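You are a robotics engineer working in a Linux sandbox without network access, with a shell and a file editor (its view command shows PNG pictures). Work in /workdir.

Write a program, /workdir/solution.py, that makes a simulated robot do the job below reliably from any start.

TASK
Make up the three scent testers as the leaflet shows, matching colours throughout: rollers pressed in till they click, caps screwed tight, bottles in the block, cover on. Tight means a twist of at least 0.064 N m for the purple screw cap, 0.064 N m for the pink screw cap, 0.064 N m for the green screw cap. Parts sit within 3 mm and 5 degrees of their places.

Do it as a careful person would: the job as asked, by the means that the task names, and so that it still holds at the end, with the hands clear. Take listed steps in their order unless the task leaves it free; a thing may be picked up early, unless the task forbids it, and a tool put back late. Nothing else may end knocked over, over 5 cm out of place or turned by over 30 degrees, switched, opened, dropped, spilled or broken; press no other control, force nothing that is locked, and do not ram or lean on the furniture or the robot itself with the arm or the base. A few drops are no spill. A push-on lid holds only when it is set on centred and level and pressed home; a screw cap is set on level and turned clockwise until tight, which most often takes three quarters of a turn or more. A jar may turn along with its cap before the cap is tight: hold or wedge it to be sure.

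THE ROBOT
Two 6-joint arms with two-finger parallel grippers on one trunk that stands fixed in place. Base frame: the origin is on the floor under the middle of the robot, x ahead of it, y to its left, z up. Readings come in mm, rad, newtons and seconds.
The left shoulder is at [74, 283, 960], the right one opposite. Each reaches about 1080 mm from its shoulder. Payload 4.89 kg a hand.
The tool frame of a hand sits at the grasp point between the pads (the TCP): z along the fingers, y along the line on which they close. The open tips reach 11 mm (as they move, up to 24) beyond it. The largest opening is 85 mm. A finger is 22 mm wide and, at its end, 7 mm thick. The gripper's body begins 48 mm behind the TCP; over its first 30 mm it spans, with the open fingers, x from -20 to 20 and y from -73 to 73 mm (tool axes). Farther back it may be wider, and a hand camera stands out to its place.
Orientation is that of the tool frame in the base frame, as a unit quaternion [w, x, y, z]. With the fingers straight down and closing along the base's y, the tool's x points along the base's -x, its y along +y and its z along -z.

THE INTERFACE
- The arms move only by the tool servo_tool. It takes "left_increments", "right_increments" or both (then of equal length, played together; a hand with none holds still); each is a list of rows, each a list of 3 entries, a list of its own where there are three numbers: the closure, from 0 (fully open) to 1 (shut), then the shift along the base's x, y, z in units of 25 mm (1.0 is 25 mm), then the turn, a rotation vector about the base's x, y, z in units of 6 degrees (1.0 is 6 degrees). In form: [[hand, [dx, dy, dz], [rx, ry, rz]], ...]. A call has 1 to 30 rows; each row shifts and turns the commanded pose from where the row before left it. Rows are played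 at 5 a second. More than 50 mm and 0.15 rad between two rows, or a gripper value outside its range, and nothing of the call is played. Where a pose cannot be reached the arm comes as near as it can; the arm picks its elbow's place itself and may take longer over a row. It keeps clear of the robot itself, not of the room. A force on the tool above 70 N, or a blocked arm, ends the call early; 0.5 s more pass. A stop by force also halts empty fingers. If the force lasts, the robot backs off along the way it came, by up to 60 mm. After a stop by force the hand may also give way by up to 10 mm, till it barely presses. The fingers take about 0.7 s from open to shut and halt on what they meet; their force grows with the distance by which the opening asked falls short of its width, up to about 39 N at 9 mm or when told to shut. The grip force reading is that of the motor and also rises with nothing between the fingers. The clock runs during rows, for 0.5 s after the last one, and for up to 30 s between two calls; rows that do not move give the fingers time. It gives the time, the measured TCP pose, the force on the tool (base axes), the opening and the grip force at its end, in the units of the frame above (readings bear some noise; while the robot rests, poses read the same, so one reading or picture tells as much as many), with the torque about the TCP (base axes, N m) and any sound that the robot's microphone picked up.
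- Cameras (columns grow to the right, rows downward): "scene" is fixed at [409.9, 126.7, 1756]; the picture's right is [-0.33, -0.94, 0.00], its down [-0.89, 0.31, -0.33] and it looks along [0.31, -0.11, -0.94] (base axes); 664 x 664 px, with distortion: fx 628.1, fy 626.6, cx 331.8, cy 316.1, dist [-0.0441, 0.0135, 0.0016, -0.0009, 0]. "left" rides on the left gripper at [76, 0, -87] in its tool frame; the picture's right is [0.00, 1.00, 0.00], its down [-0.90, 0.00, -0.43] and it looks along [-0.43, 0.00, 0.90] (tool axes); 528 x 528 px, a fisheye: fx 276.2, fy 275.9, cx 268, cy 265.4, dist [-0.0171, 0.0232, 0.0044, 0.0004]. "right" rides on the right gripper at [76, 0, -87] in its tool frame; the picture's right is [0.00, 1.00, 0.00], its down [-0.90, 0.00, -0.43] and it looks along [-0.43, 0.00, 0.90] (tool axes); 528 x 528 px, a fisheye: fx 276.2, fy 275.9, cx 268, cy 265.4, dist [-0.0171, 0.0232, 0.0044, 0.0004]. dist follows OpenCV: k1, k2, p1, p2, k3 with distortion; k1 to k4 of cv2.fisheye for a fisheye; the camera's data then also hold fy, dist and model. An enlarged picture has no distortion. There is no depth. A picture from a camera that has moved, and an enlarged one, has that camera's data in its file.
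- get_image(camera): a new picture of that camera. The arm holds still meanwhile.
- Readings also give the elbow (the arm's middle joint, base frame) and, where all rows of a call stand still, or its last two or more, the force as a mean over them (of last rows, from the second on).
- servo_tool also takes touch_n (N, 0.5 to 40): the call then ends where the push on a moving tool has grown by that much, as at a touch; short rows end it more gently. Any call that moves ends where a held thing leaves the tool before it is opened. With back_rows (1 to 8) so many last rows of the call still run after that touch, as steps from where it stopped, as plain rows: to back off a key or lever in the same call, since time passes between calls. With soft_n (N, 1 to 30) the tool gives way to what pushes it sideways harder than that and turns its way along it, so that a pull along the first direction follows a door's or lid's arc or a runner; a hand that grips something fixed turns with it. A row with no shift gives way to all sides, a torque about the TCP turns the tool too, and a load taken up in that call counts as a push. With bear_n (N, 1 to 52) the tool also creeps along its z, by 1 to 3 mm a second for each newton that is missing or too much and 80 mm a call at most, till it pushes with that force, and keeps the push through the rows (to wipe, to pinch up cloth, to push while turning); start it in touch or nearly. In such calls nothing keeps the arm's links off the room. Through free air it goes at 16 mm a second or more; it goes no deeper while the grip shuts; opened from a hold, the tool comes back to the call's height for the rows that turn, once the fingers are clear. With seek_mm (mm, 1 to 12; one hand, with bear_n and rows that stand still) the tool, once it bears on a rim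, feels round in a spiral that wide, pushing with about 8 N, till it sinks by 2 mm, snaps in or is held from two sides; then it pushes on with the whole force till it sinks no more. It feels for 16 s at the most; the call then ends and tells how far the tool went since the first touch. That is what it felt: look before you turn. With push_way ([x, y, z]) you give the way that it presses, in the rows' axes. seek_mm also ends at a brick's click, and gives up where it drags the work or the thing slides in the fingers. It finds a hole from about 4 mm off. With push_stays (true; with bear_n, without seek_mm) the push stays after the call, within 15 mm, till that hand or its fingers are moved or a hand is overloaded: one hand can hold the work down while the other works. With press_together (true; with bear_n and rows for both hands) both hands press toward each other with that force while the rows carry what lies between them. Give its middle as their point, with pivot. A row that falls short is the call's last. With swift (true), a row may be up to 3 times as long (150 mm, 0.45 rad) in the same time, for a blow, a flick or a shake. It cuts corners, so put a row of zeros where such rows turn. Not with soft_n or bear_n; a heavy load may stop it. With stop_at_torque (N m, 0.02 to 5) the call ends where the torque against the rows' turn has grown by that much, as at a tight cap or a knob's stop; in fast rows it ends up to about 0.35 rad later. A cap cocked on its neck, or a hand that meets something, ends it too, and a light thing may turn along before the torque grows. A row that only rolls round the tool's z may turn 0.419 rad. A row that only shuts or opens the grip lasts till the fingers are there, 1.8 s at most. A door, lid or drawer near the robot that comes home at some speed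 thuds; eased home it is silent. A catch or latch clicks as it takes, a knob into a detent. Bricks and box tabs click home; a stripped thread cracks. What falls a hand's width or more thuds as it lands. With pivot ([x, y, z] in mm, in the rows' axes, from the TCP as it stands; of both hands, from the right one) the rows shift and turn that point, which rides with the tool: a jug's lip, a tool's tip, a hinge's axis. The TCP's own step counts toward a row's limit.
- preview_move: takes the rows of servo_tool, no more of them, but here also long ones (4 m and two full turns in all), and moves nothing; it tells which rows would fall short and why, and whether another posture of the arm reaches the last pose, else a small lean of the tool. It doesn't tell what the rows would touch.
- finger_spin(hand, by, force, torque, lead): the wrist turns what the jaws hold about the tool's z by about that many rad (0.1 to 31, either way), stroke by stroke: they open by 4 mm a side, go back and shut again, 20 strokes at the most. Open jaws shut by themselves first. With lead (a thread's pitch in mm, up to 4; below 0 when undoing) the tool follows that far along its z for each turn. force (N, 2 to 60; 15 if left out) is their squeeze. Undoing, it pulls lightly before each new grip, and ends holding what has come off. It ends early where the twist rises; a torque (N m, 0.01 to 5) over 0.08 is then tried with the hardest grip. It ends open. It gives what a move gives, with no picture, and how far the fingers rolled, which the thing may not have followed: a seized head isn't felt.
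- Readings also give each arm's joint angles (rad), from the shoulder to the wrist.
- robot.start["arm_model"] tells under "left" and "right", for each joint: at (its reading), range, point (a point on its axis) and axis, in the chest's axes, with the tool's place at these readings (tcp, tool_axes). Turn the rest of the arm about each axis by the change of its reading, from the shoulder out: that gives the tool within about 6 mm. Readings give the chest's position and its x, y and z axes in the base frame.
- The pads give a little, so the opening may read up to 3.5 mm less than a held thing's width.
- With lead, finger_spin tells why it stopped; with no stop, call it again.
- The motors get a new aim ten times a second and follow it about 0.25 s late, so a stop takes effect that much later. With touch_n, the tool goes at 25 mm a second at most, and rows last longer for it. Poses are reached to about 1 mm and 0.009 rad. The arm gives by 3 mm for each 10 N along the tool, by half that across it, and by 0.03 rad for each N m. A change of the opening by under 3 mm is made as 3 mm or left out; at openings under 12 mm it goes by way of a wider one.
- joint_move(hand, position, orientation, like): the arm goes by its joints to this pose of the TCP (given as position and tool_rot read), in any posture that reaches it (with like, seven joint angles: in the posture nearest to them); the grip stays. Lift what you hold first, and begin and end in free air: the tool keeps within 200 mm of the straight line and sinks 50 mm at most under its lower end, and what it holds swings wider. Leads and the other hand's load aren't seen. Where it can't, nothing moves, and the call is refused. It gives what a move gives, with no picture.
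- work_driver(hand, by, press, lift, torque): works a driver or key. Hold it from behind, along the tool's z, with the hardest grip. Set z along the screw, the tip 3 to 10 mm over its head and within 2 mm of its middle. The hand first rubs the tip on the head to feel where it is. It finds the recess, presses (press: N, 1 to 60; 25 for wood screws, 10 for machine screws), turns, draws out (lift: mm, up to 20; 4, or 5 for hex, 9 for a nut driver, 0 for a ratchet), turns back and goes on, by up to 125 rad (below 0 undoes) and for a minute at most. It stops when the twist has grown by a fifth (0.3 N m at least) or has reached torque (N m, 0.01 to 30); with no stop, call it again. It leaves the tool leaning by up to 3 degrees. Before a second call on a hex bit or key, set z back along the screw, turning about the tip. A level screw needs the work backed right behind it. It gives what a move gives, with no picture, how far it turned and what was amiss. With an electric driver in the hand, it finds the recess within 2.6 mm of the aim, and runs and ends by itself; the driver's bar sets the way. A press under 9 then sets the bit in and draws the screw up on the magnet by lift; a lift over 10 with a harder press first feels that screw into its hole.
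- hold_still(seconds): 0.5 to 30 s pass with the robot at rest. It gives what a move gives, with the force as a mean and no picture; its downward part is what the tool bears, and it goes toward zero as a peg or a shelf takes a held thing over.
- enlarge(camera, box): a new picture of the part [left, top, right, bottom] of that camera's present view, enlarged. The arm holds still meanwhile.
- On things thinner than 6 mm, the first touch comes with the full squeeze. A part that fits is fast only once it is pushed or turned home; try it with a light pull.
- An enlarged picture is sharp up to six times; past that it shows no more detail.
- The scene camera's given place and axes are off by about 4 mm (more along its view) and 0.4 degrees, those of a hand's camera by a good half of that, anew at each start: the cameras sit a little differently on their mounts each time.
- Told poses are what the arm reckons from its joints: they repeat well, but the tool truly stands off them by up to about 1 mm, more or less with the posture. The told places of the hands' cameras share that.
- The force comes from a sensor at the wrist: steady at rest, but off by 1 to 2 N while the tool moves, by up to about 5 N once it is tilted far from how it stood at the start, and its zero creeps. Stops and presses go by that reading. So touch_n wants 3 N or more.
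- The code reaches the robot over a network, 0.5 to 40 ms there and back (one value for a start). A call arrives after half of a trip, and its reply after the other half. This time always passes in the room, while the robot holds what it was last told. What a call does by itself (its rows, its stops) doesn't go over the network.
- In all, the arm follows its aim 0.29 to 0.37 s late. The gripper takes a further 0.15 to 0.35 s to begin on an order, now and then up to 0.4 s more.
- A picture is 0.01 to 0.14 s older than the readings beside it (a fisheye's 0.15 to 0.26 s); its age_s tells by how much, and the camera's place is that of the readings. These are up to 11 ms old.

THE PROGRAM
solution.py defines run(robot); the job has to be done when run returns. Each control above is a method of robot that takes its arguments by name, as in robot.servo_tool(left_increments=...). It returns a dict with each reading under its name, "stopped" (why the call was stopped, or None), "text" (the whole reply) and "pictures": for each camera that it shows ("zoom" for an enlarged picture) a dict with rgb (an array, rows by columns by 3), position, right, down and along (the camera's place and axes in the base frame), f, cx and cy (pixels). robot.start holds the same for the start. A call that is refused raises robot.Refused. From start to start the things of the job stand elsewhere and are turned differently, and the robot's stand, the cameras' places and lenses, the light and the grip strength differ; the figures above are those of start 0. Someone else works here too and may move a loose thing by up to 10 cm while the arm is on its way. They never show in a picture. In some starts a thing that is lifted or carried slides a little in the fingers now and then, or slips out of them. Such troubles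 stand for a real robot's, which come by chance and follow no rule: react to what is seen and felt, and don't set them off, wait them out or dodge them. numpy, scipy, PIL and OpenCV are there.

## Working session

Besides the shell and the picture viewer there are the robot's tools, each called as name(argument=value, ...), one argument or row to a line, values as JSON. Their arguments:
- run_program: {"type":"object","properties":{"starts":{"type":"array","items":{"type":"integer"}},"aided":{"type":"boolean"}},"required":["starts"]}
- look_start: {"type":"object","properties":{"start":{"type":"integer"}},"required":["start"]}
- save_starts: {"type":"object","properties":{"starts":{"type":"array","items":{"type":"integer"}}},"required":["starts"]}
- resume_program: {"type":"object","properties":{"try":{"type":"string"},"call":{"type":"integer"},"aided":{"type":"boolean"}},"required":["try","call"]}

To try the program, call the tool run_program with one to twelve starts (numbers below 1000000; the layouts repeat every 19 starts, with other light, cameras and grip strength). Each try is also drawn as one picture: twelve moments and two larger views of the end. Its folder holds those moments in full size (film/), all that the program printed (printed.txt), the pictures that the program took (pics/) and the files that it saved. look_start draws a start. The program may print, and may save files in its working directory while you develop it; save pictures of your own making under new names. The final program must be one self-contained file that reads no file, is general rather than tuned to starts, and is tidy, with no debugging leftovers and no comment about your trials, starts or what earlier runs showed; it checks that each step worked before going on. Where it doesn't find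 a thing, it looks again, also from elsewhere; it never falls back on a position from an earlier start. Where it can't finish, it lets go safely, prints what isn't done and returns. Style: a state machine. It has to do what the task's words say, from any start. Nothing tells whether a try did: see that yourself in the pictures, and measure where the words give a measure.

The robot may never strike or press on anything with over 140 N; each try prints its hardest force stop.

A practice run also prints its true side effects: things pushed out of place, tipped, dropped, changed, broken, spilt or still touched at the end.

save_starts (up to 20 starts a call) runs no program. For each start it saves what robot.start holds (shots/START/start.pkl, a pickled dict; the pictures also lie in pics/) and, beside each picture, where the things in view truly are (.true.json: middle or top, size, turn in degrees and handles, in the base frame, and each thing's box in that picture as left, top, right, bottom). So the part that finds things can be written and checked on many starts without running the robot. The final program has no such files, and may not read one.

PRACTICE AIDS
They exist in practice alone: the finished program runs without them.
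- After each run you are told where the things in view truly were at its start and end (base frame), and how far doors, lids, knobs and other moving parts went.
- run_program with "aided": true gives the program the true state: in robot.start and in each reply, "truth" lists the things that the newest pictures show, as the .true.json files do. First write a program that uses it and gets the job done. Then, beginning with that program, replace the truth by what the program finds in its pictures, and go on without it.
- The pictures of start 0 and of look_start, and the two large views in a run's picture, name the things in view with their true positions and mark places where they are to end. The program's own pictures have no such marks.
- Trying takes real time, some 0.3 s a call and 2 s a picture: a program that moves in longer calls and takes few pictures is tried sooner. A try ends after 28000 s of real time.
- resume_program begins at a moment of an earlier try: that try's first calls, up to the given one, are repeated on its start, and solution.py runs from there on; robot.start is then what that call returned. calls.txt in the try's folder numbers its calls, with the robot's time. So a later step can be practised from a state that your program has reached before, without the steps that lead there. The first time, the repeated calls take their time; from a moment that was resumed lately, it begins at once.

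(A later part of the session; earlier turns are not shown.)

```bash
cd /workdir && sed -n 850,1270p solution.py
```

```text
            self.play([STILL, STILL])
        return self.robot.enlarge(camera=self.name, box=[int(edge) for edge in window])["pictures"]["zoom"]

    def view(self, window):
        """An enlarged picture of a window of the camera's view, in which the hand itself is disregarded."""
        picture = self.picture(window)
        axes = Rotation.from_matrix(np.column_stack([picture[key] for key in ("right", "down", "along")])).as_matrix()
        hand = Pose(self.pose.p, axes @ CAMERA.R.T)
        view = View(picture, hand @ self.mount)
        for corners in hand_corners(round(self.width))[:9]:
            view.hide(hand.at(corners))
        return view

    def look(self, point, radius):
        """A view of what lies within a radius of a point."""
        x, y, z = (self.pose @ self.mount).local(point)
        half = np.clip(FISHEYE_F * np.arctan(radius / np.linalg.norm([x, y, z])), 44, 170)
        centre = FISHEYE_CENTRE + FISHEYE_F * np.arctan2(np.hypot(x, y), z) * unit([x, y])
        centre = np.clip(centre, half, FISHEYE_SIZE - half)
        return self.view([*(centre - half), *(centre + half)])


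# ---------------------------------------------------------------------------------------------- planning

HOVER = 45.0   # how far before a grip the hand stops to look
LIFT = 32.0    # how far it rises straight up from a grip or a release
STROKE_STEP, TWIST = 7.5 * DEG, 90 * DEG   # a screwing stroke's step, and the length of a tightening stroke

Seat = namedtuple("Seat", "base offset depth")   # where a part goes, and how far it sinks to get there
Plan = namedtuple("Plan", "score arm thing grip spin seat")


def seat_pose(seat):
    return seat.base.pose @ seat.offset if seat.base else seat.offset


def spun(pose, spin):
    return pose @ Pose(R=turn(spin * UP))


def spins(kind, pose, grip):
    """The turns about a part's own axis that leave it as it is and that suit a grip."""
    if kind in ("block", "cover", "rack"):
        return [0, np.pi] if kind == "cover" else [0]
    if abs(pose.R[2, 2]) < 0.5:
        return [np.pi * (grip.lean < 0)]
    return np.arange(0, 360, 8) * DEG


@lru_cache(maxsize=None)
def grip_pose(kind, grip):
    """The tool's pose in a part's frame. At a strong lean the fingers end just over the bench if the part lies."""
    axes, reach = turn(np.radians(grip.attitude)) @ tool(0, grip.lean * DEG), tip_reach(grip.width)
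    tips, past = box((-11, 11), (0,), (reach,)), 11.0
    for _ in range(3):
        pose = Pose((past - reach) * axes[:, 2], axes)
        pose = pose.moved(UP * (grip.low - pose.at(tips)[:, 2].min()) + grip.aside * axes[:, 0])
        if abs(grip.lean) > 40:
            lying = spun(lying_pose(kind, (0, 0), 0), np.pi * (grip.lean < 0)) @ pose
            past = min(past + (lying.at(tips)[:, 2].min() - BENCH - 0.7) / -lying.R[2, 2], 11)
    return pose


class Clearance:
    """The room that an arm has among the bench, the things on it but some, and further balls."""

    def __init__(self, world, arm, apart=(), *further):
        self.side, self.edge = arm.side, world.edge
        apart = [*apart, *(arm.load.group() if arm.load else ())]
        self.balls = np.vstack([world.backdrop, *further,
                                *(thing.balls() for thing in world.things if thing.pose and thing not in apart)])

    def over_bench(self, points):
        return np.hypot(np.maximum(self.edge - points[:, 0], 0), np.maximum(points[:, 2] - BENCH, 0))

    def between(self, balls):
        return (cdist(balls[:, :3], self.balls[:, :3]) - balls[:, 3:] - self.balls[:, 3]).min()

    def gap(self, pose, width, load=None):
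        """The least distance of arm, hand and load (balls in tool axes) from anything; -inf if out of reach."""
        arm = posture(self.side, pose)
        if arm.slack < -2.5 or abs(arm.roll) > ROLL_LIMIT or not SLANT_LIMITS[0] < arm.slant < SLANT_LIMITS[1]:
            return -np.inf
        rounds = link_balls(arm.joints)
        if load is not None:
            rounds = np.vstack([rounds, np.column_stack([pose.at(load[:, :3]), load[:, 3]])])
        boxes, corners = hand_boxes(int(width)), hand_corners(int(width))
        near = self.balls[np.linalg.norm(self.balls[:, :3] - pose.backed(55).p, axis=1) < 160]
        local = pose.local(near[:, :3])[:, None]
        outside = np.maximum(np.maximum(boxes[:, 0] - local, local - boxes[:, 1]), 0)
        return min(self.between(rounds), (self.over_bench(rounds) - rounds[:, 3]).min(),
                   (np.linalg.norm(outside, axis=2) - near[:, 3:]).min(initial=99),
                   self.over_bench(pose.at(corners[4:].reshape(-1, 3))).min() - 4)

    def score(self, poses, width):
        """How good a series of tool poses is: by the room round them, the reach to spare and the wrist's ease."""
        least = 10.0
        for pose in poses:
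            least = min(least, self.gap(pose, width))
            if least < 1:
                return -np.inf
        arms = [posture(self.side, pose) for pose in poses]
        slack, roll = min(arm.slack for arm in arms), max(abs(arm.roll) for arm in arms)
        return -np.inf if slack < 0 or roll > ROLL_LIMIT - 0.05 else least + min(slack, 30) / 10 - 0.3 * roll ** 2


class World:
    """What is known of the bench and the things on it."""

    def __init__(self):
        self.edge, self.leaflet, self.backdrop = 400.0, None, np.array([[2000, 0, 0, 0]])
        self.block, self.cover, self.rack = Thing("block"), Thing("cover"), Thing("rack")
        self.bottles, self.rollers, self.caps = ({colour: Thing(kind, colour) for colour in COLOURS}
                                                 for kind in ("bottle", "roller", "cap"))
        self.things = [self.block, self.cover, self.rack,
                       *self.bottles.values(), *self.rollers.values(), *self.caps.values()]

    def set_limits(self, edge, leaflet):
        """Take the leaflet's face, and a wall before the clutter behind it, as things to keep away from."""
        across, up = np.meshgrid(np.linspace(-0.48, 0.48, 18) * LEAFLET_WIDTH, np.linspace(0, 0.98, 14))
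        depth = np.interp(up.ravel(), (0, 0.3, 1), (17, 36, 99))
        face = np.column_stack([depth, across.ravel(), 239 * up.ravel(), np.full(up.size, 20)])
        wall = np.insert(box((190,), np.arange(-800, 801, 50), np.arange(20, 221, 50)), 3, 40, axis=1)
        self.edge, self.leaflet, self.backdrop = edge, leaflet, np.vstack([face, wall])
        self.backdrop[:, :3] = leaflet.at(self.backdrop[:, :3])

    def in_bounds(self, points):
        """Whether points lie over the part of the bench that is worked on."""
        local = self.leaflet.local(points)
        return (points[..., 0] > self.edge - 5) & (local[..., 0] < np.where(abs(local[..., 1]) < 230, 0, 110))

    def seat(self, thing):
        if thing.kind == "bottle":
            return Seat(self.block, Pose([HOLES[COLOURS.index(thing.colour)], 0, HOLE_FLOOR]), SUNK["bottle"])
        if thing.kind == "cover":
            return Seat(self.block, Pose(UP * COVER_SEAT), 70.0)
        return Seat(self.bottles[thing.colour], Pose(UP * CAP_REST), 7.0 if thing.kind == "roller" else 22.5)

    @contextmanager
    def assembled(self, apart=None, only=None):
        """In thought, seat all bottles, rollers and caps but one; or only one."""
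        with in_thought(self.things):
            for thing in self.things:
                if thing.colour and thing.base is None and thing is not apart and only in (None, thing):
                    thing.put(seat_pose(self.seat(thing)), self.seat(thing).base)
            yield

    def is_free(self, thing, pose, margin):
        """Whether a loose thing would have room at a pose."""
        others = np.vstack([self.backdrop, *(other.balls() for other in self.things
                                             if other.pose and other not in thing.group())])
        balls = np.column_stack([pose.at(thing.shape.bulk[:, :3]), thing.shape.bulk[:, 3]])
        return (balls[:, 0].min() > self.edge + 20 and self.in_bounds(balls[:, :3]).all()
                and (cdist(balls[:, :3], others[:, :3]) - balls[:, 3:] - others[:, 3]).min() > margin)

    def best_pick(self, arm, thing, grip):
        """Score and spin of the best way for an arm to take a thing with a grip."""
        room = Clearance(self, arm, [thing] if thing is self.block else thing.group())

        def score(spin):
            pose = spun(thing.pose, spin) @ grip_pose(thing.kind, grip)
            ease = room.score([pose, pose.backed(HOVER), pose.backed(HOVER / 3), pose.moved(LIFT * UP)], grip.opening)
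            sight = np.linspace(pose.backed(HOVER).at(CAMERA.p), thing.middle, 14)[:-2]
            return ease - 5 * (ease > -np.inf and room.between(np.insert(sight, 3, 12, axis=1)) < 0)

        return max((score(spin), spin) for spin in spins(thing.kind, thing.pose, grip))

    def best_placing(self, arm, thing, grip, seat):
        """Score and spin of the best way for an arm to put a thing, held with a grip, on a seat."""
        target = [] if seat.base in (None, self.block) else seat.base.group()
        room = Clearance(self, arm, thing.group() + target)

        def score(spin):
            pose = spun(seat_pose(seat), spin) @ grip_pose(thing.kind, grip)
            return room.score([pose, pose.moved(UP * max(seat.depth + 12, LIFT))], grip.width + 8)

        return max((score(spin), spin) for spin in spins(thing.kind, seat_pose(seat), grip))

    def picks(self, arms, thing, makeshift=False):
        """The ways to take a thing as it is now, as plans without a seat."""
        if thing.lying:
            options = thing.grips.lying + thing.grips.makeshift * makeshift
        else:
            options = thing.grips.standing if thing.pose.R[2, 2] > 0 else thing.grips.upturned * makeshift
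        ways = [(arm, grip, *self.best_pick(arm, thing, grip), rank)
                for arm in arms for rank, grip in enumerate(options)]
        return [Plan(score - min(1.5 * rank, 5 + rank / 10), arm, thing, grip, spin, None)
                for arm, grip, score, spin, rank in ways if score > -np.inf]

    def plans(self, picks, seat, placing):
        """Those picks that can be completed on a seat; placing(arm, grip) gives the score of that."""
        plans = [pick._replace(score=pick.score + placing(pick.arm, pick.grip), seat=seat) for pick in picks]
        return [plan for plan in plans if plan.score > -np.inf]

    def placer(self, thing, seat):
        return lru_cache(maxsize=None)(lambda arm, grip: self.best_placing(arm, thing, grip, seat)[0])

    def direct_plans(self, arms, thing):
        seat = self.seat(thing)
        return self.plans(self.picks(arms, thing), seat, self.placer(thing, seat))

    def rests(self, thing, plans, near):
        """Free poses in which a thing, taken as in one of some plans, could wait on the bench; near a place first."""
        stands = thing.kind == "bottle" and any(plan.grip not in thing.grips.makeshift for plan in plans)
        spots = box(np.arange(self.edge + 50, self.leaflet.p[0] - 40, 35), np.arange(-385, 386, 35), (0,))
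        for spot in sorted(spots, key=lambda spot: np.linalg.norm((spot - near)[:2])):
            if thing.colour is None:
                poses = [upright(spot, yaw) for yaw in np.arange(0, 180, 45) * DEG]
            else:
                poses = [upright(spot)] if stands else lying_poses(thing.kind, spot)
            if self.is_free(thing, upright(spot), 28):
                yield from (pose for pose in poses if self.is_free(thing, pose, 18))

    def relay_plans(self, arms, thing):
        """Plans that set a thing down where it can then be taken straight to its seat."""
        picks, seat = self.picks(arms, thing, makeshift=True), self.seat(thing)
        with self.assembled(thing, only=seat.base):
            placing, found = self.placer(thing, seat), []
            placings = [placing(arm, grip) for arm in arms for grip in thing.grips.lying + thing.grips.standing]
        if not picks or max(placings) == -np.inf:
            return []
        for pose in itertools.islice(self.rests(thing, picks, [self.edge + 110, self.block.pose.p[1] / 2, 0]), 240):
            rest = Seat(None, pose, 0)
            first = self.plans(picks, rest, self.placer(thing, rest))
            with self.assembled(thing):
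                thing.put(pose)
                second = first and self.plans(self.picks(arms, thing), seat, placing)
            if second:
                found += [plan._replace(score=plan.score + max(then.score for then in second)) for plan in first]
            if len({id(plan.seat) for plan in found}) > 8:
                break
        return found

    def stroke(self, arm, bottle, cap_height):
        """The longest clockwise series of tool poses in which an arm can turn a bottle's cap from above."""
        room = Clearance(self, arm, bottle.group())
        place = bottle.pose.at(grip_pose("bottle", TOP_GRIP).p + UP * (cap_height - CAP_HOME))
        poses = [Pose(place, tool(azimuth)) for azimuth in np.arange(0, 2 * np.pi - 0.01, STROKE_STEP)]
        poses.sort(key=lambda pose: posture(arm.side, pose).roll)
        best, first = [], None
        for index, pose in enumerate(poses):
            if room.gap(pose, TOP_GRIP.width) < 1:
                first = None
            elif room.score([pose, pose.backed(HOVER)], TOP_GRIP.opening) > -np.inf:
                first = index if first is None else first
                best = max(best, poses[first:index + 1], key=len)
        return best

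    def station(self, arm, helper, bottle):
        """Where an arm can twist a tester's cap while the helper holds it: the helper's pose and the twist's ends."""
        rooms = [Clearance(self, each, bottle.group()) for each in (arm, helper)]
        top, side = grip_pose("bottle", TOP_GRIP), grip_pose("bottle", BODY_GRIP)
        depths = np.arange(self.edge + 70, self.leaflet.p[0] - 60, 40)
        spots = box(depths, np.arange(-200, 201, 40), (785, 815, 850, 885))
        for spot in sorted(spots, key=lambda spot: np.linalg.norm((spot - bottle.pose.p)[:2]) + 3 * spot[2]):
            if rooms[0].between(bottle.shape.bulk + [*spot, 0]) < 18:
                continue
            for azimuth in np.arange(90, 151, 15) * DEG * -helper.side:
                foot = upright(spot, azimuth, spot[2])
                hold, ends = foot @ side, [spun(foot, spin) @ top for spin in (TWIST / 2, -TWIST / 2)]
                if (rooms[1].score([hold, hold.backed(35), hold.backed(70)], BODY_GRIP.opening) > 10
                        and rooms[0].score([*ends, foot @ top], TOP_GRIP.opening) > 10):
                    return hold, ends
        return None

    def pressing(self, arms, thing):
        """The arm and the tool axes that suit best to press on the top of a seated part with shut fingers."""
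        place = thing.pose.at(UP * (thing.shape.size[2] + tip_reach(0)))
        rooms = {arm: Clearance(self, arm, [thing]) for arm in arms}
        options = [(arm, Pose(place, tool(azimuth))) for arm in arms for azimuth in np.arange(0, 360, 20) * DEG]
        arm, pose = max(options, key=lambda way: rooms[way[0]].score([way[1].moved(12 * UP)], 0))
        return arm, pose.R

    def vantage(self, arm, goal):
        """A tool pose over a goal at the block and turned as it is, from which the camera sees the block well."""
        room, held = Clearance(self, arm), arm.held()
        lowest = goal.at(np.vstack([held[:, :3] - held[:, 3:] * goal.R[2], [0, 0, tip_reach(arm.width)]]))[:, 2].min()
        rise = max(part.corners()[:, 2].max() for part in self.block.group()) + 14 - lowest
        marks = self.block.pose.at(box((-64, -42, -21, 0, 21, 42, 64), (STRIP_Y, 0, -STRIP_Y), (BLOCK_TOP + 5,)))
        frame = upright(goal.p, bearing(goal.R[:, 1]), goal.p[2] + max(rise, 0))
        shifts = box(*[np.arange(-120, 121, 30)] * 2, (0, 30, 70))
        options = [(Pose(frame.at(shift), goal.R), np.linalg.norm(shift) / 400) for shift in shifts]
        options.sort(key=lambda option: option[1] - in_sight(option[0], arm.width, held, marks).mean())
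        return next((pose for pose, _ in options if room.gap(pose, arm.width, held) > 12), Pose(frame.p, goal.R))

    def rehearse(self, arms, least=-np.inf):
        """The loose parts in the order in which they go in best, and the score of the hardest of these steps."""
        def ease(thing):
            options = thing.grips.standing if thing.kind in ("bottle", "cover") else thing.grips.lying
            return max(self.best_placing(arm, thing, grip, self.seat(thing))[0] - rank / 2
                       for arm in arms for rank, grip in enumerate(options))

        stages = [[thing for thing in parts if thing.base is None]
                  for parts in (self.bottles.values(), self.rollers.values(), self.caps.values(), [self.cover])]
        places = {thing: thing.pose for stage in stages for thing in stage}
        order, worst = [], np.inf
        with self.assembled():
            if not all(any(len(self.stroke(arm, bottle, height)) * STROKE_STEP > np.pi for arm in arms)
                       for height in (CAP_REST + 15, CAP_REST) for bottle in self.bottles.values()):
                worst = -np.inf
            for stage in reversed(stages):
                while stage and worst >= least:
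                    scores = [ease(thing) for thing in stage]
                    order.insert(0, stage.pop(np.argmax(scores)))
                    order[0].put(places[order[0]])
                    worst = min(worst, max(scores))
        return order, worst

    def boxed_in(self, arms, thing):
        """Whether a loose part will be out of the hands' reach once the testers stand in the block."""
        with self.assembled(thing):
            return not self.picks(arms, thing, makeshift=True)

    def shift_plans(self, arms, thing, works):
        """Plans that move a thing as little as it takes for works() to hold."""
        picks = self.picks(arms, thing, makeshift=True)
        distances = {"rack": (18, 30), "block": (20, 32, 43, 75)}.get(thing.kind, (45, 75, 110, 25))
        yaws = (0, 12, -12, 23, -23) if thing is self.block else (0,)
        for far, yaw, way in itertools.product(distances, yaws, (180, 135, 225, 90, 270, 45, 315, 0)) if picks else ():
            rest = Seat(None, Pose(thing.pose.p + far * heading(way * DEG), turn(yaw * DEG * UP) @ thing.pose.R), 0)
            plans = self.is_free(thing, rest.offset, 10) and self.plans(picks, rest, self.placer(thing, rest))
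            with in_thought([thing]):
                thing.put(rest.offset)
                if plans and works():
                    return plans
        return []

    def room_plans(self, arms, thing):
        """Plans that shift a neighbour which keeps the hands from taking a thing."""
        def can_take():
            return bool(self.picks(arms, thing, makeshift=True))

        if can_take():
            return []
        for other in self.things:
            if other.pose and not other.base and 0 < np.linalg.norm(other.middle - thing.middle) < 190:
                with in_thought([other]):
                    other.put(None)
                    helps = can_take()
                plans = helps and self.shift_plans(arms, other, can_take)
                if plans:
                    return plans
        return []

    def route(self, arm, goal, *further):
        """Tool poses that lead clear of everything from where an arm is to a goal: up, across and down.

        A load is carried as low as may be; an empty hand rather passes over anything that may stand on the bench."""
        room, held = Clearance(self, arm, (), *further), arm.held()
        start, end = coordinates(arm.side, arm.pose), coordinates(arm.side, goal)
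        snug = [min(room.gap(pose, arm.width, held) - 1.5, 3) for pose in (arm.pose, goal)]
        low, high = (0, 810, 835, 860), (885, 915, 950, 1000, 1060)
        heights = low + high if arm.load or np.linalg.norm((end - start)[:2]) < 60 else high + low[::-1]
        for back, height in itertools.product((0, 50, 110, 220), heights):
            up, over = start.copy(), end.copy()
            up[2], over[2] = max(start[2], height), max(end[2], height)
            via = (up + over) / 2 - [back, 0, 0, 0, 0, 0]
            if abs(start[5] - end[5]) > 0.6:
                flatter, steeper = sorted((start, end), key=lambda numbers: abs(numbers[5]))
                via[3:] = steeper[3], 0, flatter[5]
            poses, corners = [], [start, up, via, over, end]
            for a, b, margin in zip(corners, corners[1:], (snug[0], 12, 12, snug[1])):
                count = int(np.ceil(max(np.linalg.norm(b[:3] - a[:3]) / 38, np.linalg.norm(b[3:] - a[3:]) / 0.135)))
                leg = [within_reach(arm.side, numbers) for numbers in np.linspace(a, b, 2 * count + 1)[1:]]
                if any(room.gap(pose, arm.width, held) < margin for pose in leg):
                    break
                poses += leg[1::2] + leg[-1:] * (b is not via or back > 0)
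            else:
                return poses or [goal]
        raise Trouble(f"the {arm.name} arm finds no way")


# ---------------------------------------------------------------------------------------------- the job

WIDE = (118, 20, 418, 320)                                      # the window of a hand's camera that looks straight down
FINGER_WINDOWS = (110, 280, 230, 400), (310, 280, 430, 400)
LOOKOUT_HEIGHT = 1020.0
# how far past the bench's edge the camera stands, the azimuth of its side of the hand, and its places along the bench
SEARCH_ROUNDS = ((150, 90, (190, 420)), (110, 180, (130, 390)), (230, 110, (60, 290, 520)), (20, 180, (0, 230, 460)))
THREAD_ANGLE = 620 * DEG    # enough to run a cap down its thread
TIGHT = 0.064               # N m
# where to try round the place of a seat: x along the line on which the fingers close, y where a part may slide
PROBES = sorted((np.array([1.13 * i, 1.3 * (j + i % 2 / 2), 0]) for i in range(-2, 3) for j in range(-4, 4)),
                key=lambda aside: np.hypot(1.7 * aside[0], aside[1]))[:25]
ENTERED = {"bottle": 12.0, "roller": 3.5, "cap": 10.0, "cover": 9.0}   # a part this near its seat is past the rim
SETBACKS = 20               # how many are put up with


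class Job:
    """The state machine. A state does one step, checks it and gives the next state; a failed check raises Trouble."""

    def __init__(self, robot):
        self.world, self.arms = World(), [Arm(robot, name) for name in SIDES]
        self.missing = set(self.world.things)   # to be looked for
        self.fast = set()                       # rollers clicked in, caps run down, bottles tightened, cover pressed
        self.plan, self.origin, self.order, self.cramped = None, None, [], False
        self.setbacks, self.surprises, self.failed_ways = 0, Counter(), Counter()

    # ------------------------------------------------------------------ what the states share

    @property
    def holder(self):
        return next((arm for arm in self.arms if arm.load), None)

    def other(self, arm):
        return self.arms[arm is self.arms[0]]

    def travel(self, arm, goal):
        arm.follow(self.world.route(arm, goal, self.other(arm).balls()))

    def park(self, arm):
        if np.linalg.norm(arm.pose.p - arm.home.p) > 30:
            self.travel(arm, arm.home)

    def move(self, arm, goal):
        """Bring an arm to a pose through free air, with the other one out of its way."""
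        self.park(self.other(arm))
        self.travel(arm, goal)

    def look(self, arm, place, radius, apart=()):
        """A close view of a place, without the known things that stand before it."""
```

```bash
cd /workdir && sed -n 1270,1692p solution.py
```

```text
        """A close view of a place, without the known things that stand before it."""
        view = arm.look(place, radius)
        for thing in set(self.world.things) - {*self.missing, *apart}:
            if thing.pose and np.linalg.norm(thing.middle - view.camera.p) < np.linalg.norm(place - view.camera.p):
                view.hide(thing.corners())
        return view

    def sight_block(self, arm, goal):
        """Go near a goal at the block and see exactly where the block stands."""
        block = self.world.block
        self.move(arm, self.world.vantage(arm, goal))
        if not trace_block(self.look(arm, block.middle + 15 * UP, 85, block.group()), block):
            raise Trouble("the block is not where it was")

    def sight_loose(self, arm, thing):
        """See exactly where a thing lies on the bench under the hand."""
        before, radius = thing.pose, 0.6 * max(thing.shape.size) + 15 + 8 * len(thing.riders)
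        view = self.look(arm, thing.middle, radius, thing.group())
        if thing.kind == "cover":
            traces = (trace_cover(view, before @ Pose([along, 0, 0]), (4, 4, 0, 0, 0, 0.06))
                      for along in (0, 10, -10, 20, -20, 30, -30, 40, -40))
            found = next(filter(None, traces), None)
            thing.put(found or before)
        elif thing.kind == "rack":
            found = self.find_box(view, thing, thing.middle, 100)
        else:
            found = identify(view, [thing], thing.middle, tumbled=True, expected=True)
        if not found:
            raise Trouble(f"the {thing} is not where it was")
        if thing.kind == "cap":
            if thing.pose.R[:, 2] @ before.R[:, 2] < 0:
                turn_over(thing)
            orient_cap(view, thing)

    def grasp(self, arm, goal, grip, thing):
        """Go round a thing with the open fingers and shut them on it."""
        if arm.approach(goal) and np.linalg.norm(arm.pose.p - goal.p) > 3:
            raise Trouble(f"the fingers met something on their way to the {thing}")
        arm.open_to(0)
        arm.grip, width = grip, arm.width
        if abs(width - grip.width) > 1.8:
            if thing.kind == "cap" and width < 0.7 * grip.width:
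                thing.put(None)
            arm.open_to(grip.opening)
            raise Trouble(f"the fingers shut to {width:.0f} mm on the {thing}")

    def lower(self, arm, goal, depth):
        """Lower the load till it stands; if it lands on the rim of its seat, lift it and try a little to the side."""
        thing, axes = arm.load, turn(bearing(goal.R[:, 1]) * UP)
        touched, rims = arm.approach(goal.moved(UP * (depth + 2))), []
        for aside in (axes @ probe for probe in (PROBES if depth else PROBES[:1])):
            if touched:
                clear = arm.pose.moved(UP * min(6, depth))
                arm.play(arm.steps([clear], 3) + [((goal.p + aside - clear.p) * [1, 1, 0], np.zeros(3))])
            touched = arm.feel(goal.moved(aside - 10 * UP), 2.6, 6)
            if depth and thing is self.world.cover and arm.pose.p[2] < goal.p[2] + 18:
                arm.play(arm.steps([arm.pose.moved(-22 * UP)], 2.6), touch_n=20)   # the cover is a push fit
            if not touched:
                break
            height = arm.pose.p[2] - goal.p[2]
            if height < min(ENTERED[thing.kind] if depth else 10, max(rims, default=np.inf) - 3.8):
                return
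            rims.append(height)
        raise Trouble(f"the {thing} did not come to stand at its place")

    def let_go(self, arm, seat):
        thing = arm.load
        thing.put(seat_pose(seat), seat.base)
        arm.open_to(max(arm.width, arm.grip.width) + 8)
        arm.rise(max(seat.depth + 12, LIFT))

    # ------------------------------------------------------------------ finding things

    def survey(self):
        """Find the bench's edge and the leaflet from above."""
        views, x = [], 825 - 30 * (self.setbacks % 4)
        for arm in self.arms:
            arm.follow([arm.pose.lifted_to(LOOKOUT_HEIGHT)])
        for arm, y in itertools.product(self.arms, (390, 130)):
            self.move(arm, Pose([x, y * arm.side, LOOKOUT_HEIGHT], tool(np.pi)))
            views.append(arm.view(WIDE))
        limits = find_limits(views)
        if not limits:
            raise Trouble("the bench's edge and the leaflet are not seen")
        self.world.set_limits(*limits)
        return self.calibrate

    def calibrate(self):
        """Learn how each camera sits on its hand, from the open fingers seen against the bench."""
        for arm in reversed(self.arms):
            best = 0.0
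            for y in (400, 300, 500, 200):
                self.move(arm, Pose([self.world.edge + 10, y * arm.side, 950], tool(np.pi)))
                mount, share = camera_mount([arm.picture(window) for window in FINGER_WINDOWS])
                if share > max(best, 0.7):
                    arm.mount, best = mount, share
                if best >= 0.9:
                    break
        return self.choose

    def search(self):
        """Look over the bench from one place after another till nothing is missing."""
        world, self.order = self.world, []
        for number, (depth, azimuth, places) in enumerate(SEARCH_ROUNDS):
            for arm, y in itertools.product(self.arms, places):
                if self.missing:
                    axes = tool(azimuth * DEG * arm.side)
                    place = [world.edge + depth, (y + 15 * (self.setbacks % 3)) * arm.side, LOOKOUT_HEIGHT]
                    lookout = Pose(place - CAMERA.p[0] * axes[:, 0], axes)
                    self.move(arm, within_reach(arm.side, coordinates(arm.side, lookout)))
                    self.scan(arm, tumbled=number > 0 or self.plan is not None)
            self.missing.discard(world.rack)
            if not self.missing:
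                return self.choose
        raise Trouble("not found: " + ", ".join(sorted(map(str, self.missing))))

    def find_box(self, view, thing, near, half):
        """Put the cover or the rack in place by its outline; tells whether it was seen."""
        def allowed(points):
            local = abs(self.world.block.pose.local(points))
            fitting = view.sample(cv2.blur(view.looks[look], (25, 25)), points)
            return self.world.in_bounds(points) & ((local[..., 0] > 85) | (local[..., 1] > 45)) & (fitting > 0)

        look, image = ("bench", view.warmth) if thing.kind == "cover" else ("wood", -view.looks["wood"])
        pose, contrast = find_rectangle(view, image, thing.kind, near, half, allowed)
        if contrast > 0.76:
            thing.put(pose)
        return contrast > 0.76

    def check_seat(self, arm, view, thing):
        """See whether a part that got away has fallen onto its seat."""
        seat, company = self.world.seat(thing), self.world.block.group()
        if seat.base in company and view.shows(seat_pose(seat).p):
            close = self.look(arm, seat_pose(seat).p + 30 * UP, 55, company)
            with in_thought([thing, seat.base]):
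                thing.put(seat_pose(seat), seat.base)
                seated = close.agreement(thing.group(), company).get(thing.colour, -1) > 0.35
            if seated:
                thing.put(seat_pose(seat), seat.base)
                self.missing.remove(thing)

    def scan(self, arm, tumbled):
        """Look for the missing things in a wide view, and closely at each likely place."""
        world, block, view = self.world, self.world.block, arm.view(WIDE)
        for guess in block_guesses(view):
            if block in self.missing and world.in_bounds(guess.p):
                close = self.look(arm, guess.p + 30 * UP, 100, block.group())
                block.put(guess)
                settle(close, block, 0.12)
                if trace_block(close, block):
                    self.missing.remove(block)
        if block in self.missing:
            return
        if self.plan and self.plan.thing.colour and self.plan.thing in self.missing:
            self.check_seat(arm, view, self.plan.thing)
        for thing in self.missing & {world.cover, world.rack}:
            if self.find_box(view, thing, view.on_level(view.centre, BENCH), 250):
                self.missing.remove(thing)
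        for colour in COLOURS:
            kin = [thing for thing in world.things if thing.colour == colour and thing.base is None]
            for pixel in view.blobs(colour, 8):
                place = view.on_level(pixel, BENCH + 12)
                for thing in set(world.things) - {world.cover, world.rack, *self.missing}:
                    if thing.pose:
                        view.hide(thing.corners())
                if self.missing.intersection(kin) and world.in_bounds(place) and view.shows(place):
                    close = self.look(arm, place, 70 if tumbled else 45)
                    found = identify(close, kin, place, tumbled)
                    self.missing.discard(found)
                    if found and found.kind == "cap":
                        orient_cap(close, found)

    # ------------------------------------------------------------------ deciding

    def choose(self):
        """Decide what comes next."""
        world = self.world
        if world.leaflet is None:
            return self.survey
        if self.holder:
            if self.missing:
                return self.set_aside
            return self.tighten if self.plan.grip == TOP_GRIP and self.plan.thing not in self.fast else self.deliver
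        if self.missing:
            return self.search
        if not self.order and not world.cover.base:
            return self.arrange
        for thing in world.things:
            if thing.base and thing not in self.fast:
                if thing.kind != "bottle":
                    return partial(self.screw if thing.kind == "cap" else self.press, thing)
                if thing.grips is GRIPS["tester"]:
                    return self.adopt([plan for plan in world.direct_plans(self.arms, thing)
                                       if world.station(plan.arm, self.other(plan.arm), thing)], thing)
        return self.finish if world.cover.base else self.next_part

    def adopt(self, plans, thing):
        if not plans:
            raise Trouble(f"there is no way to handle the {thing}")
        self.plan = max(plans, key=lambda plan: plan.score - 3 * self.failed_ways[plan[1:4]])
        return self.fetch

    def arrange(self):
        """Settle the order of the parts; first shift the block, if the hands would not get at it where it stands."""
        world = self.world
        order, worst = world.rehearse(self.arms)
        self.cramped = worst < 4
        plans = self.cramped and world.shift_plans(self.arms, world.block, lambda: world.rehearse(self.arms, 5)[1] >= 5)
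        if plans:
            return self.adopt(plans, world.block)
        self.order = order
        return self.choose

    def next_part(self):
        """Plan to bring the next part to its seat, by way of another place or after making room if need be."""
        world, loose = self.world, [thing for thing in self.order if thing.base is None]
        if self.cramped:   # with one more part out of the way, there may be room to shift the block
            self.order = []
        for thing in loose:
            urgent = thing.kind in ("roller", "cap") and world.boxed_in(self.arms, thing)
            plans = urgent and world.relay_plans(self.arms, thing)
            if plans:
                return self.adopt(plans, thing)
        for thing in (thing for thing in loose if thing.kind == loose[0].kind):
            for planner in (world.direct_plans, world.relay_plans, world.room_plans):
                plans = planner(self.arms, thing)
                if plans:
                    return self.adopt(plans, thing)
        return self.adopt([], loose[0])

    # ------------------------------------------------------------------ handling

    def fetch(self):
        """Take up the part of the plan, after a last look at it."""
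        _, arm, thing, grip, spin, _ = self.plan
        hold = grip_pose(thing.kind, grip)
        planned = spun(thing.pose, spin) @ hold
        arm.open_to(grip.opening)
        if thing in self.world.block.group():
            self.sight_block(arm, planned)
            self.move(arm, (spun(thing.pose, spin) @ hold).backed(HOVER))
        else:
            self.move(arm, planned.backed(HOVER))
            self.sight_loose(arm, thing)
        goal = spun(thing.pose, spin) @ hold
        if np.linalg.norm(goal.p - planned.p) > 7 or np.linalg.norm(turn_between(planned.R, goal.R)) > 12 * DEG:
            self.surprises[thing] += 1
            if self.surprises[thing] % 4 == 0:
                raise Trouble(f"the {thing} keeps lying otherwise than thought")
            return self.choose
        arm.follow([goal.backed(HOVER - 4)])
        self.grasp(arm, goal, grip, thing)
        self.origin, rise = thing.pose.p, self.world.seat(thing).depth + 12 if thing.base else LIFT
        thing.put(Pose(arm.pose.at(arm.pose.local(goal.p) * [1, 0, 1]), arm.pose.R) @ hold.inverse(), arm)
        arm.follow([arm.pose.moved(rise * UP)])
        return self.choose

    def deliver(self):
        """Put the load on its seat."""
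        world, (_, arm, thing, grip, _, seat) = self.world, self.plan
        score, spin = world.best_placing(arm, thing, grip, seat)
        if score == -np.inf:
            raise Trouble(f"the place for the {thing} is out of reach")
        if seat.base:
            self.sight_block(arm, spun(seat_pose(seat), spin) @ thing.offset.inverse())
        if seat.base and thing is world.cover:
            view = arm.look(thing.pose.at(UP * thing.shape.size[2]), 110)
            thing.put(trace_cover(view, thing.pose, (1, 1, 3, 0, 0, 0.01)) or thing.pose, arm)
        goal = spun(seat_pose(seat), spin) @ thing.offset.inverse()
        self.move(arm, goal.moved(UP * (seat.depth + 14)))
        try:
            self.lower(arm, goal, seat.depth)
        finally:
            if seat.base and thing is world.cover and not arm.load:   # it has slid down over the testers by itself
                thing.put(seat_pose(seat), seat.base)
        self.let_go(arm, seat)
        return self.choose

    def set_aside(self):
        """Plan to put the load on a free place of the bench, near where it came from."""
        _, arm, thing, grip, _, _ = self.plan
        for pose in self.world.rests(thing, [self.plan], self.origin + 40 * heading(2.4 * self.setbacks)):
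            if self.world.best_placing(arm, thing, grip, Seat(None, pose, 0))[0] > 0:
                self.plan = self.plan._replace(seat=Seat(None, pose, 0))
                return self.deliver
        raise Trouble(f"there is no place for the {thing}")

    def press(self, thing):
        """Press a roller in till it clicks, or the cover home, with the tips of the shut fingers."""
        arm, axes = self.world.pressing(self.arms, thing)
        tips, roller = UP * (thing.shape.size[2] + tip_reach(0)), thing.kind == "roller"
        arm.open_to(0)
        if roller:
            self.sight_block(arm, Pose(thing.pose.at(tips), axes))
        goal = Pose(thing.pose.at(tips), axes)
        self.move(arm, goal.moved(20 * UP))
        arm.sounds.clear()
        if arm.approach(goal.moved(-7 * UP)):
            for force in (30, 50) if roller else (48,):
                if not arm.sounds:
                    arm.bear(force)
        proud = arm.pose.p[2] - goal.p[2]
        arm.rise(LIFT)
        if proud < -5.5:
            thing.put(None)
            raise Trouble(f"the {thing} is not on its seat")
        if proud > 1.5 and not arm.sounds:
            raise Trouble(f"the {thing} did not go home")
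        self.fast.add(thing)
        if roller:
            thing.put(thing.base.pose.moved(ROLLER_SEAT * UP), thing.base)
        return self.choose

    def screw(self, cap):
        """Run a cap down its thread, stroke by stroke, as far as it goes before the bottle turns along."""
        world, bottle, grip = self.world, cap.base, TOP_GRIP
        arm = max(self.arms, key=lambda arm: len(world.stroke(arm, bottle, CAP_REST)))
        turned = 0.0
        arm.open_to(grip.opening)
        while turned < THREAD_ANGLE:
            poses = world.stroke(arm, bottle, cap.offset.p[2])
            if len(poses) < 6:
                raise Trouble(f"there is no room to turn the {cap}")
            if not turned:
                self.sight_block(arm, poses[0])
                poses = world.stroke(arm, bottle, cap.offset.p[2])
            self.move(arm, poses[0].backed(30))
            self.grasp(arm, poses[0], grip, cap)
            height, count = arm.pose.p[2], len(poses) - 1
            step = np.zeros(3), -UP * STROKE_STEP * count / (count // 2)
            stopped = arm.play([step] * (count // 2) + [STILL], bear_n=4)
            level = np.clip(cap.offset.p[2] + arm.pose.p[2] - height, CAP_HOME, CAP_REST)
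            cap.put(bottle.pose.moved(level * UP), bottle)
            turned += count * STROKE_STEP
            arm.open_to(grip.opening)
            arm.follow([arm.pose.backed(30)])
            if stopped:
                raise Trouble(f"the {cap} could not be turned: {stopped}")
        if cap.offset.p[2] > CAP_REST - 2:
            raise Trouble(f"the {cap} did not take the thread")
        self.fast.add(cap)
        bottle.grips = GRIPS["tester"]
        return self.choose

    def tighten(self):
        """Twist the cap of the tester in the hand tight, while the other hand holds its bottle."""
        arm, bottle = self.plan.arm, self.plan.thing
        helper = self.other(arm)
        station = self.world.station(arm, helper, bottle)
        if not station:
            raise Trouble(f"there is no room to hold the {bottle}")
        hold, (start, end) = station
        self.move(arm, start)
        helper.open_to(BODY_GRIP.opening)
        self.travel(helper, hold.backed(70))
        try:
            self.grasp(helper, hold, BODY_GRIP, bottle)
            for _ in range(6):
                if self.twist(arm, end):
                    self.fast.add(bottle)
                    return self.choose
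                arm.open_to(TOP_GRIP.opening)
                arm.follow([Pose(arm.pose.p, start.R)])
                arm.open_to(0)
            raise Trouble(f"the cap of the {bottle} does not get tight")
        finally:
            arm.open_to(0)
            helper.open_to(BODY_GRIP.opening)
            helper.follow([hold.backed(70)])

    def twist(self, arm, end):
        """Turn clockwise toward a pose till the cap resists well beyond what counts as tight; tells whether it did."""
        arm.play([STILL] * 3)
        slack, twists = arm.twist, [0.0]
        while turn_between(arm.pose.R, end.R)[2] < -3 * DEG:
            arm.play([(np.zeros(3), -UP * (2.2 if max(twists) > 0.03 else 6) * DEG), STILL, STILL])
            twists.append(arm.twist - slack)
            if twists[-1] > 3 * TIGHT or sum(twist > 1.5 * TIGHT for twist in twists) > 11:
                return True
        return False

    # ------------------------------------------------------------------ ending

    def recover(self):
        """After trouble: draw the hands clear and doubt the places of all that lies loose."""
        world = self.world
        if self.plan:
            self.failed_ways[self.plan[1:4]] += 1
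        for arm in self.arms:
            if not arm.load and arm.width > 3 and arm.closure == 1:
                arm.open_to(min(arm.width + 8, OPEN))
            if arm.pose.p[2] < 900:
                arm.play(arm.steps([arm.pose.moved(UP * (35 + 50 * (arm.load is world.cover)))], 5), touch_n=15)
        if not world.cover.base or self.holder:
            self.missing.update(thing for thing in world.things if thing.base is None)
        return self.choose

    def finish(self):
        for arm in self.arms:
            self.park(arm)

    def give_up(self):
        """Set down what is held and leave the hands clear."""
        if self.holder:
            self.set_aside()()
        return self.finish

    def undone(self):
        return [str(thing) for thing in self.world.things
                if thing.kind not in ("block", "rack") and not (isinstance(thing.base, Thing) and thing in self.fast)]


def run(robot):
    job = Job(robot)
    state = job.survey
    while state:
        try:
            state = state()
        except Exception as trouble:   # a failed check, a refused call or a picture that made no sense
            print(f"{type(trouble).__name__}: {trouble}")
            job.setbacks += 1
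            state = job.recover if job.setbacks < SETBACKS else job.give_up if job.setbacks < SETBACKS + 3 else None
    print("Not done: " + ", ".join(job.undone()) if job.undone() else "The three testers are made up.")
```

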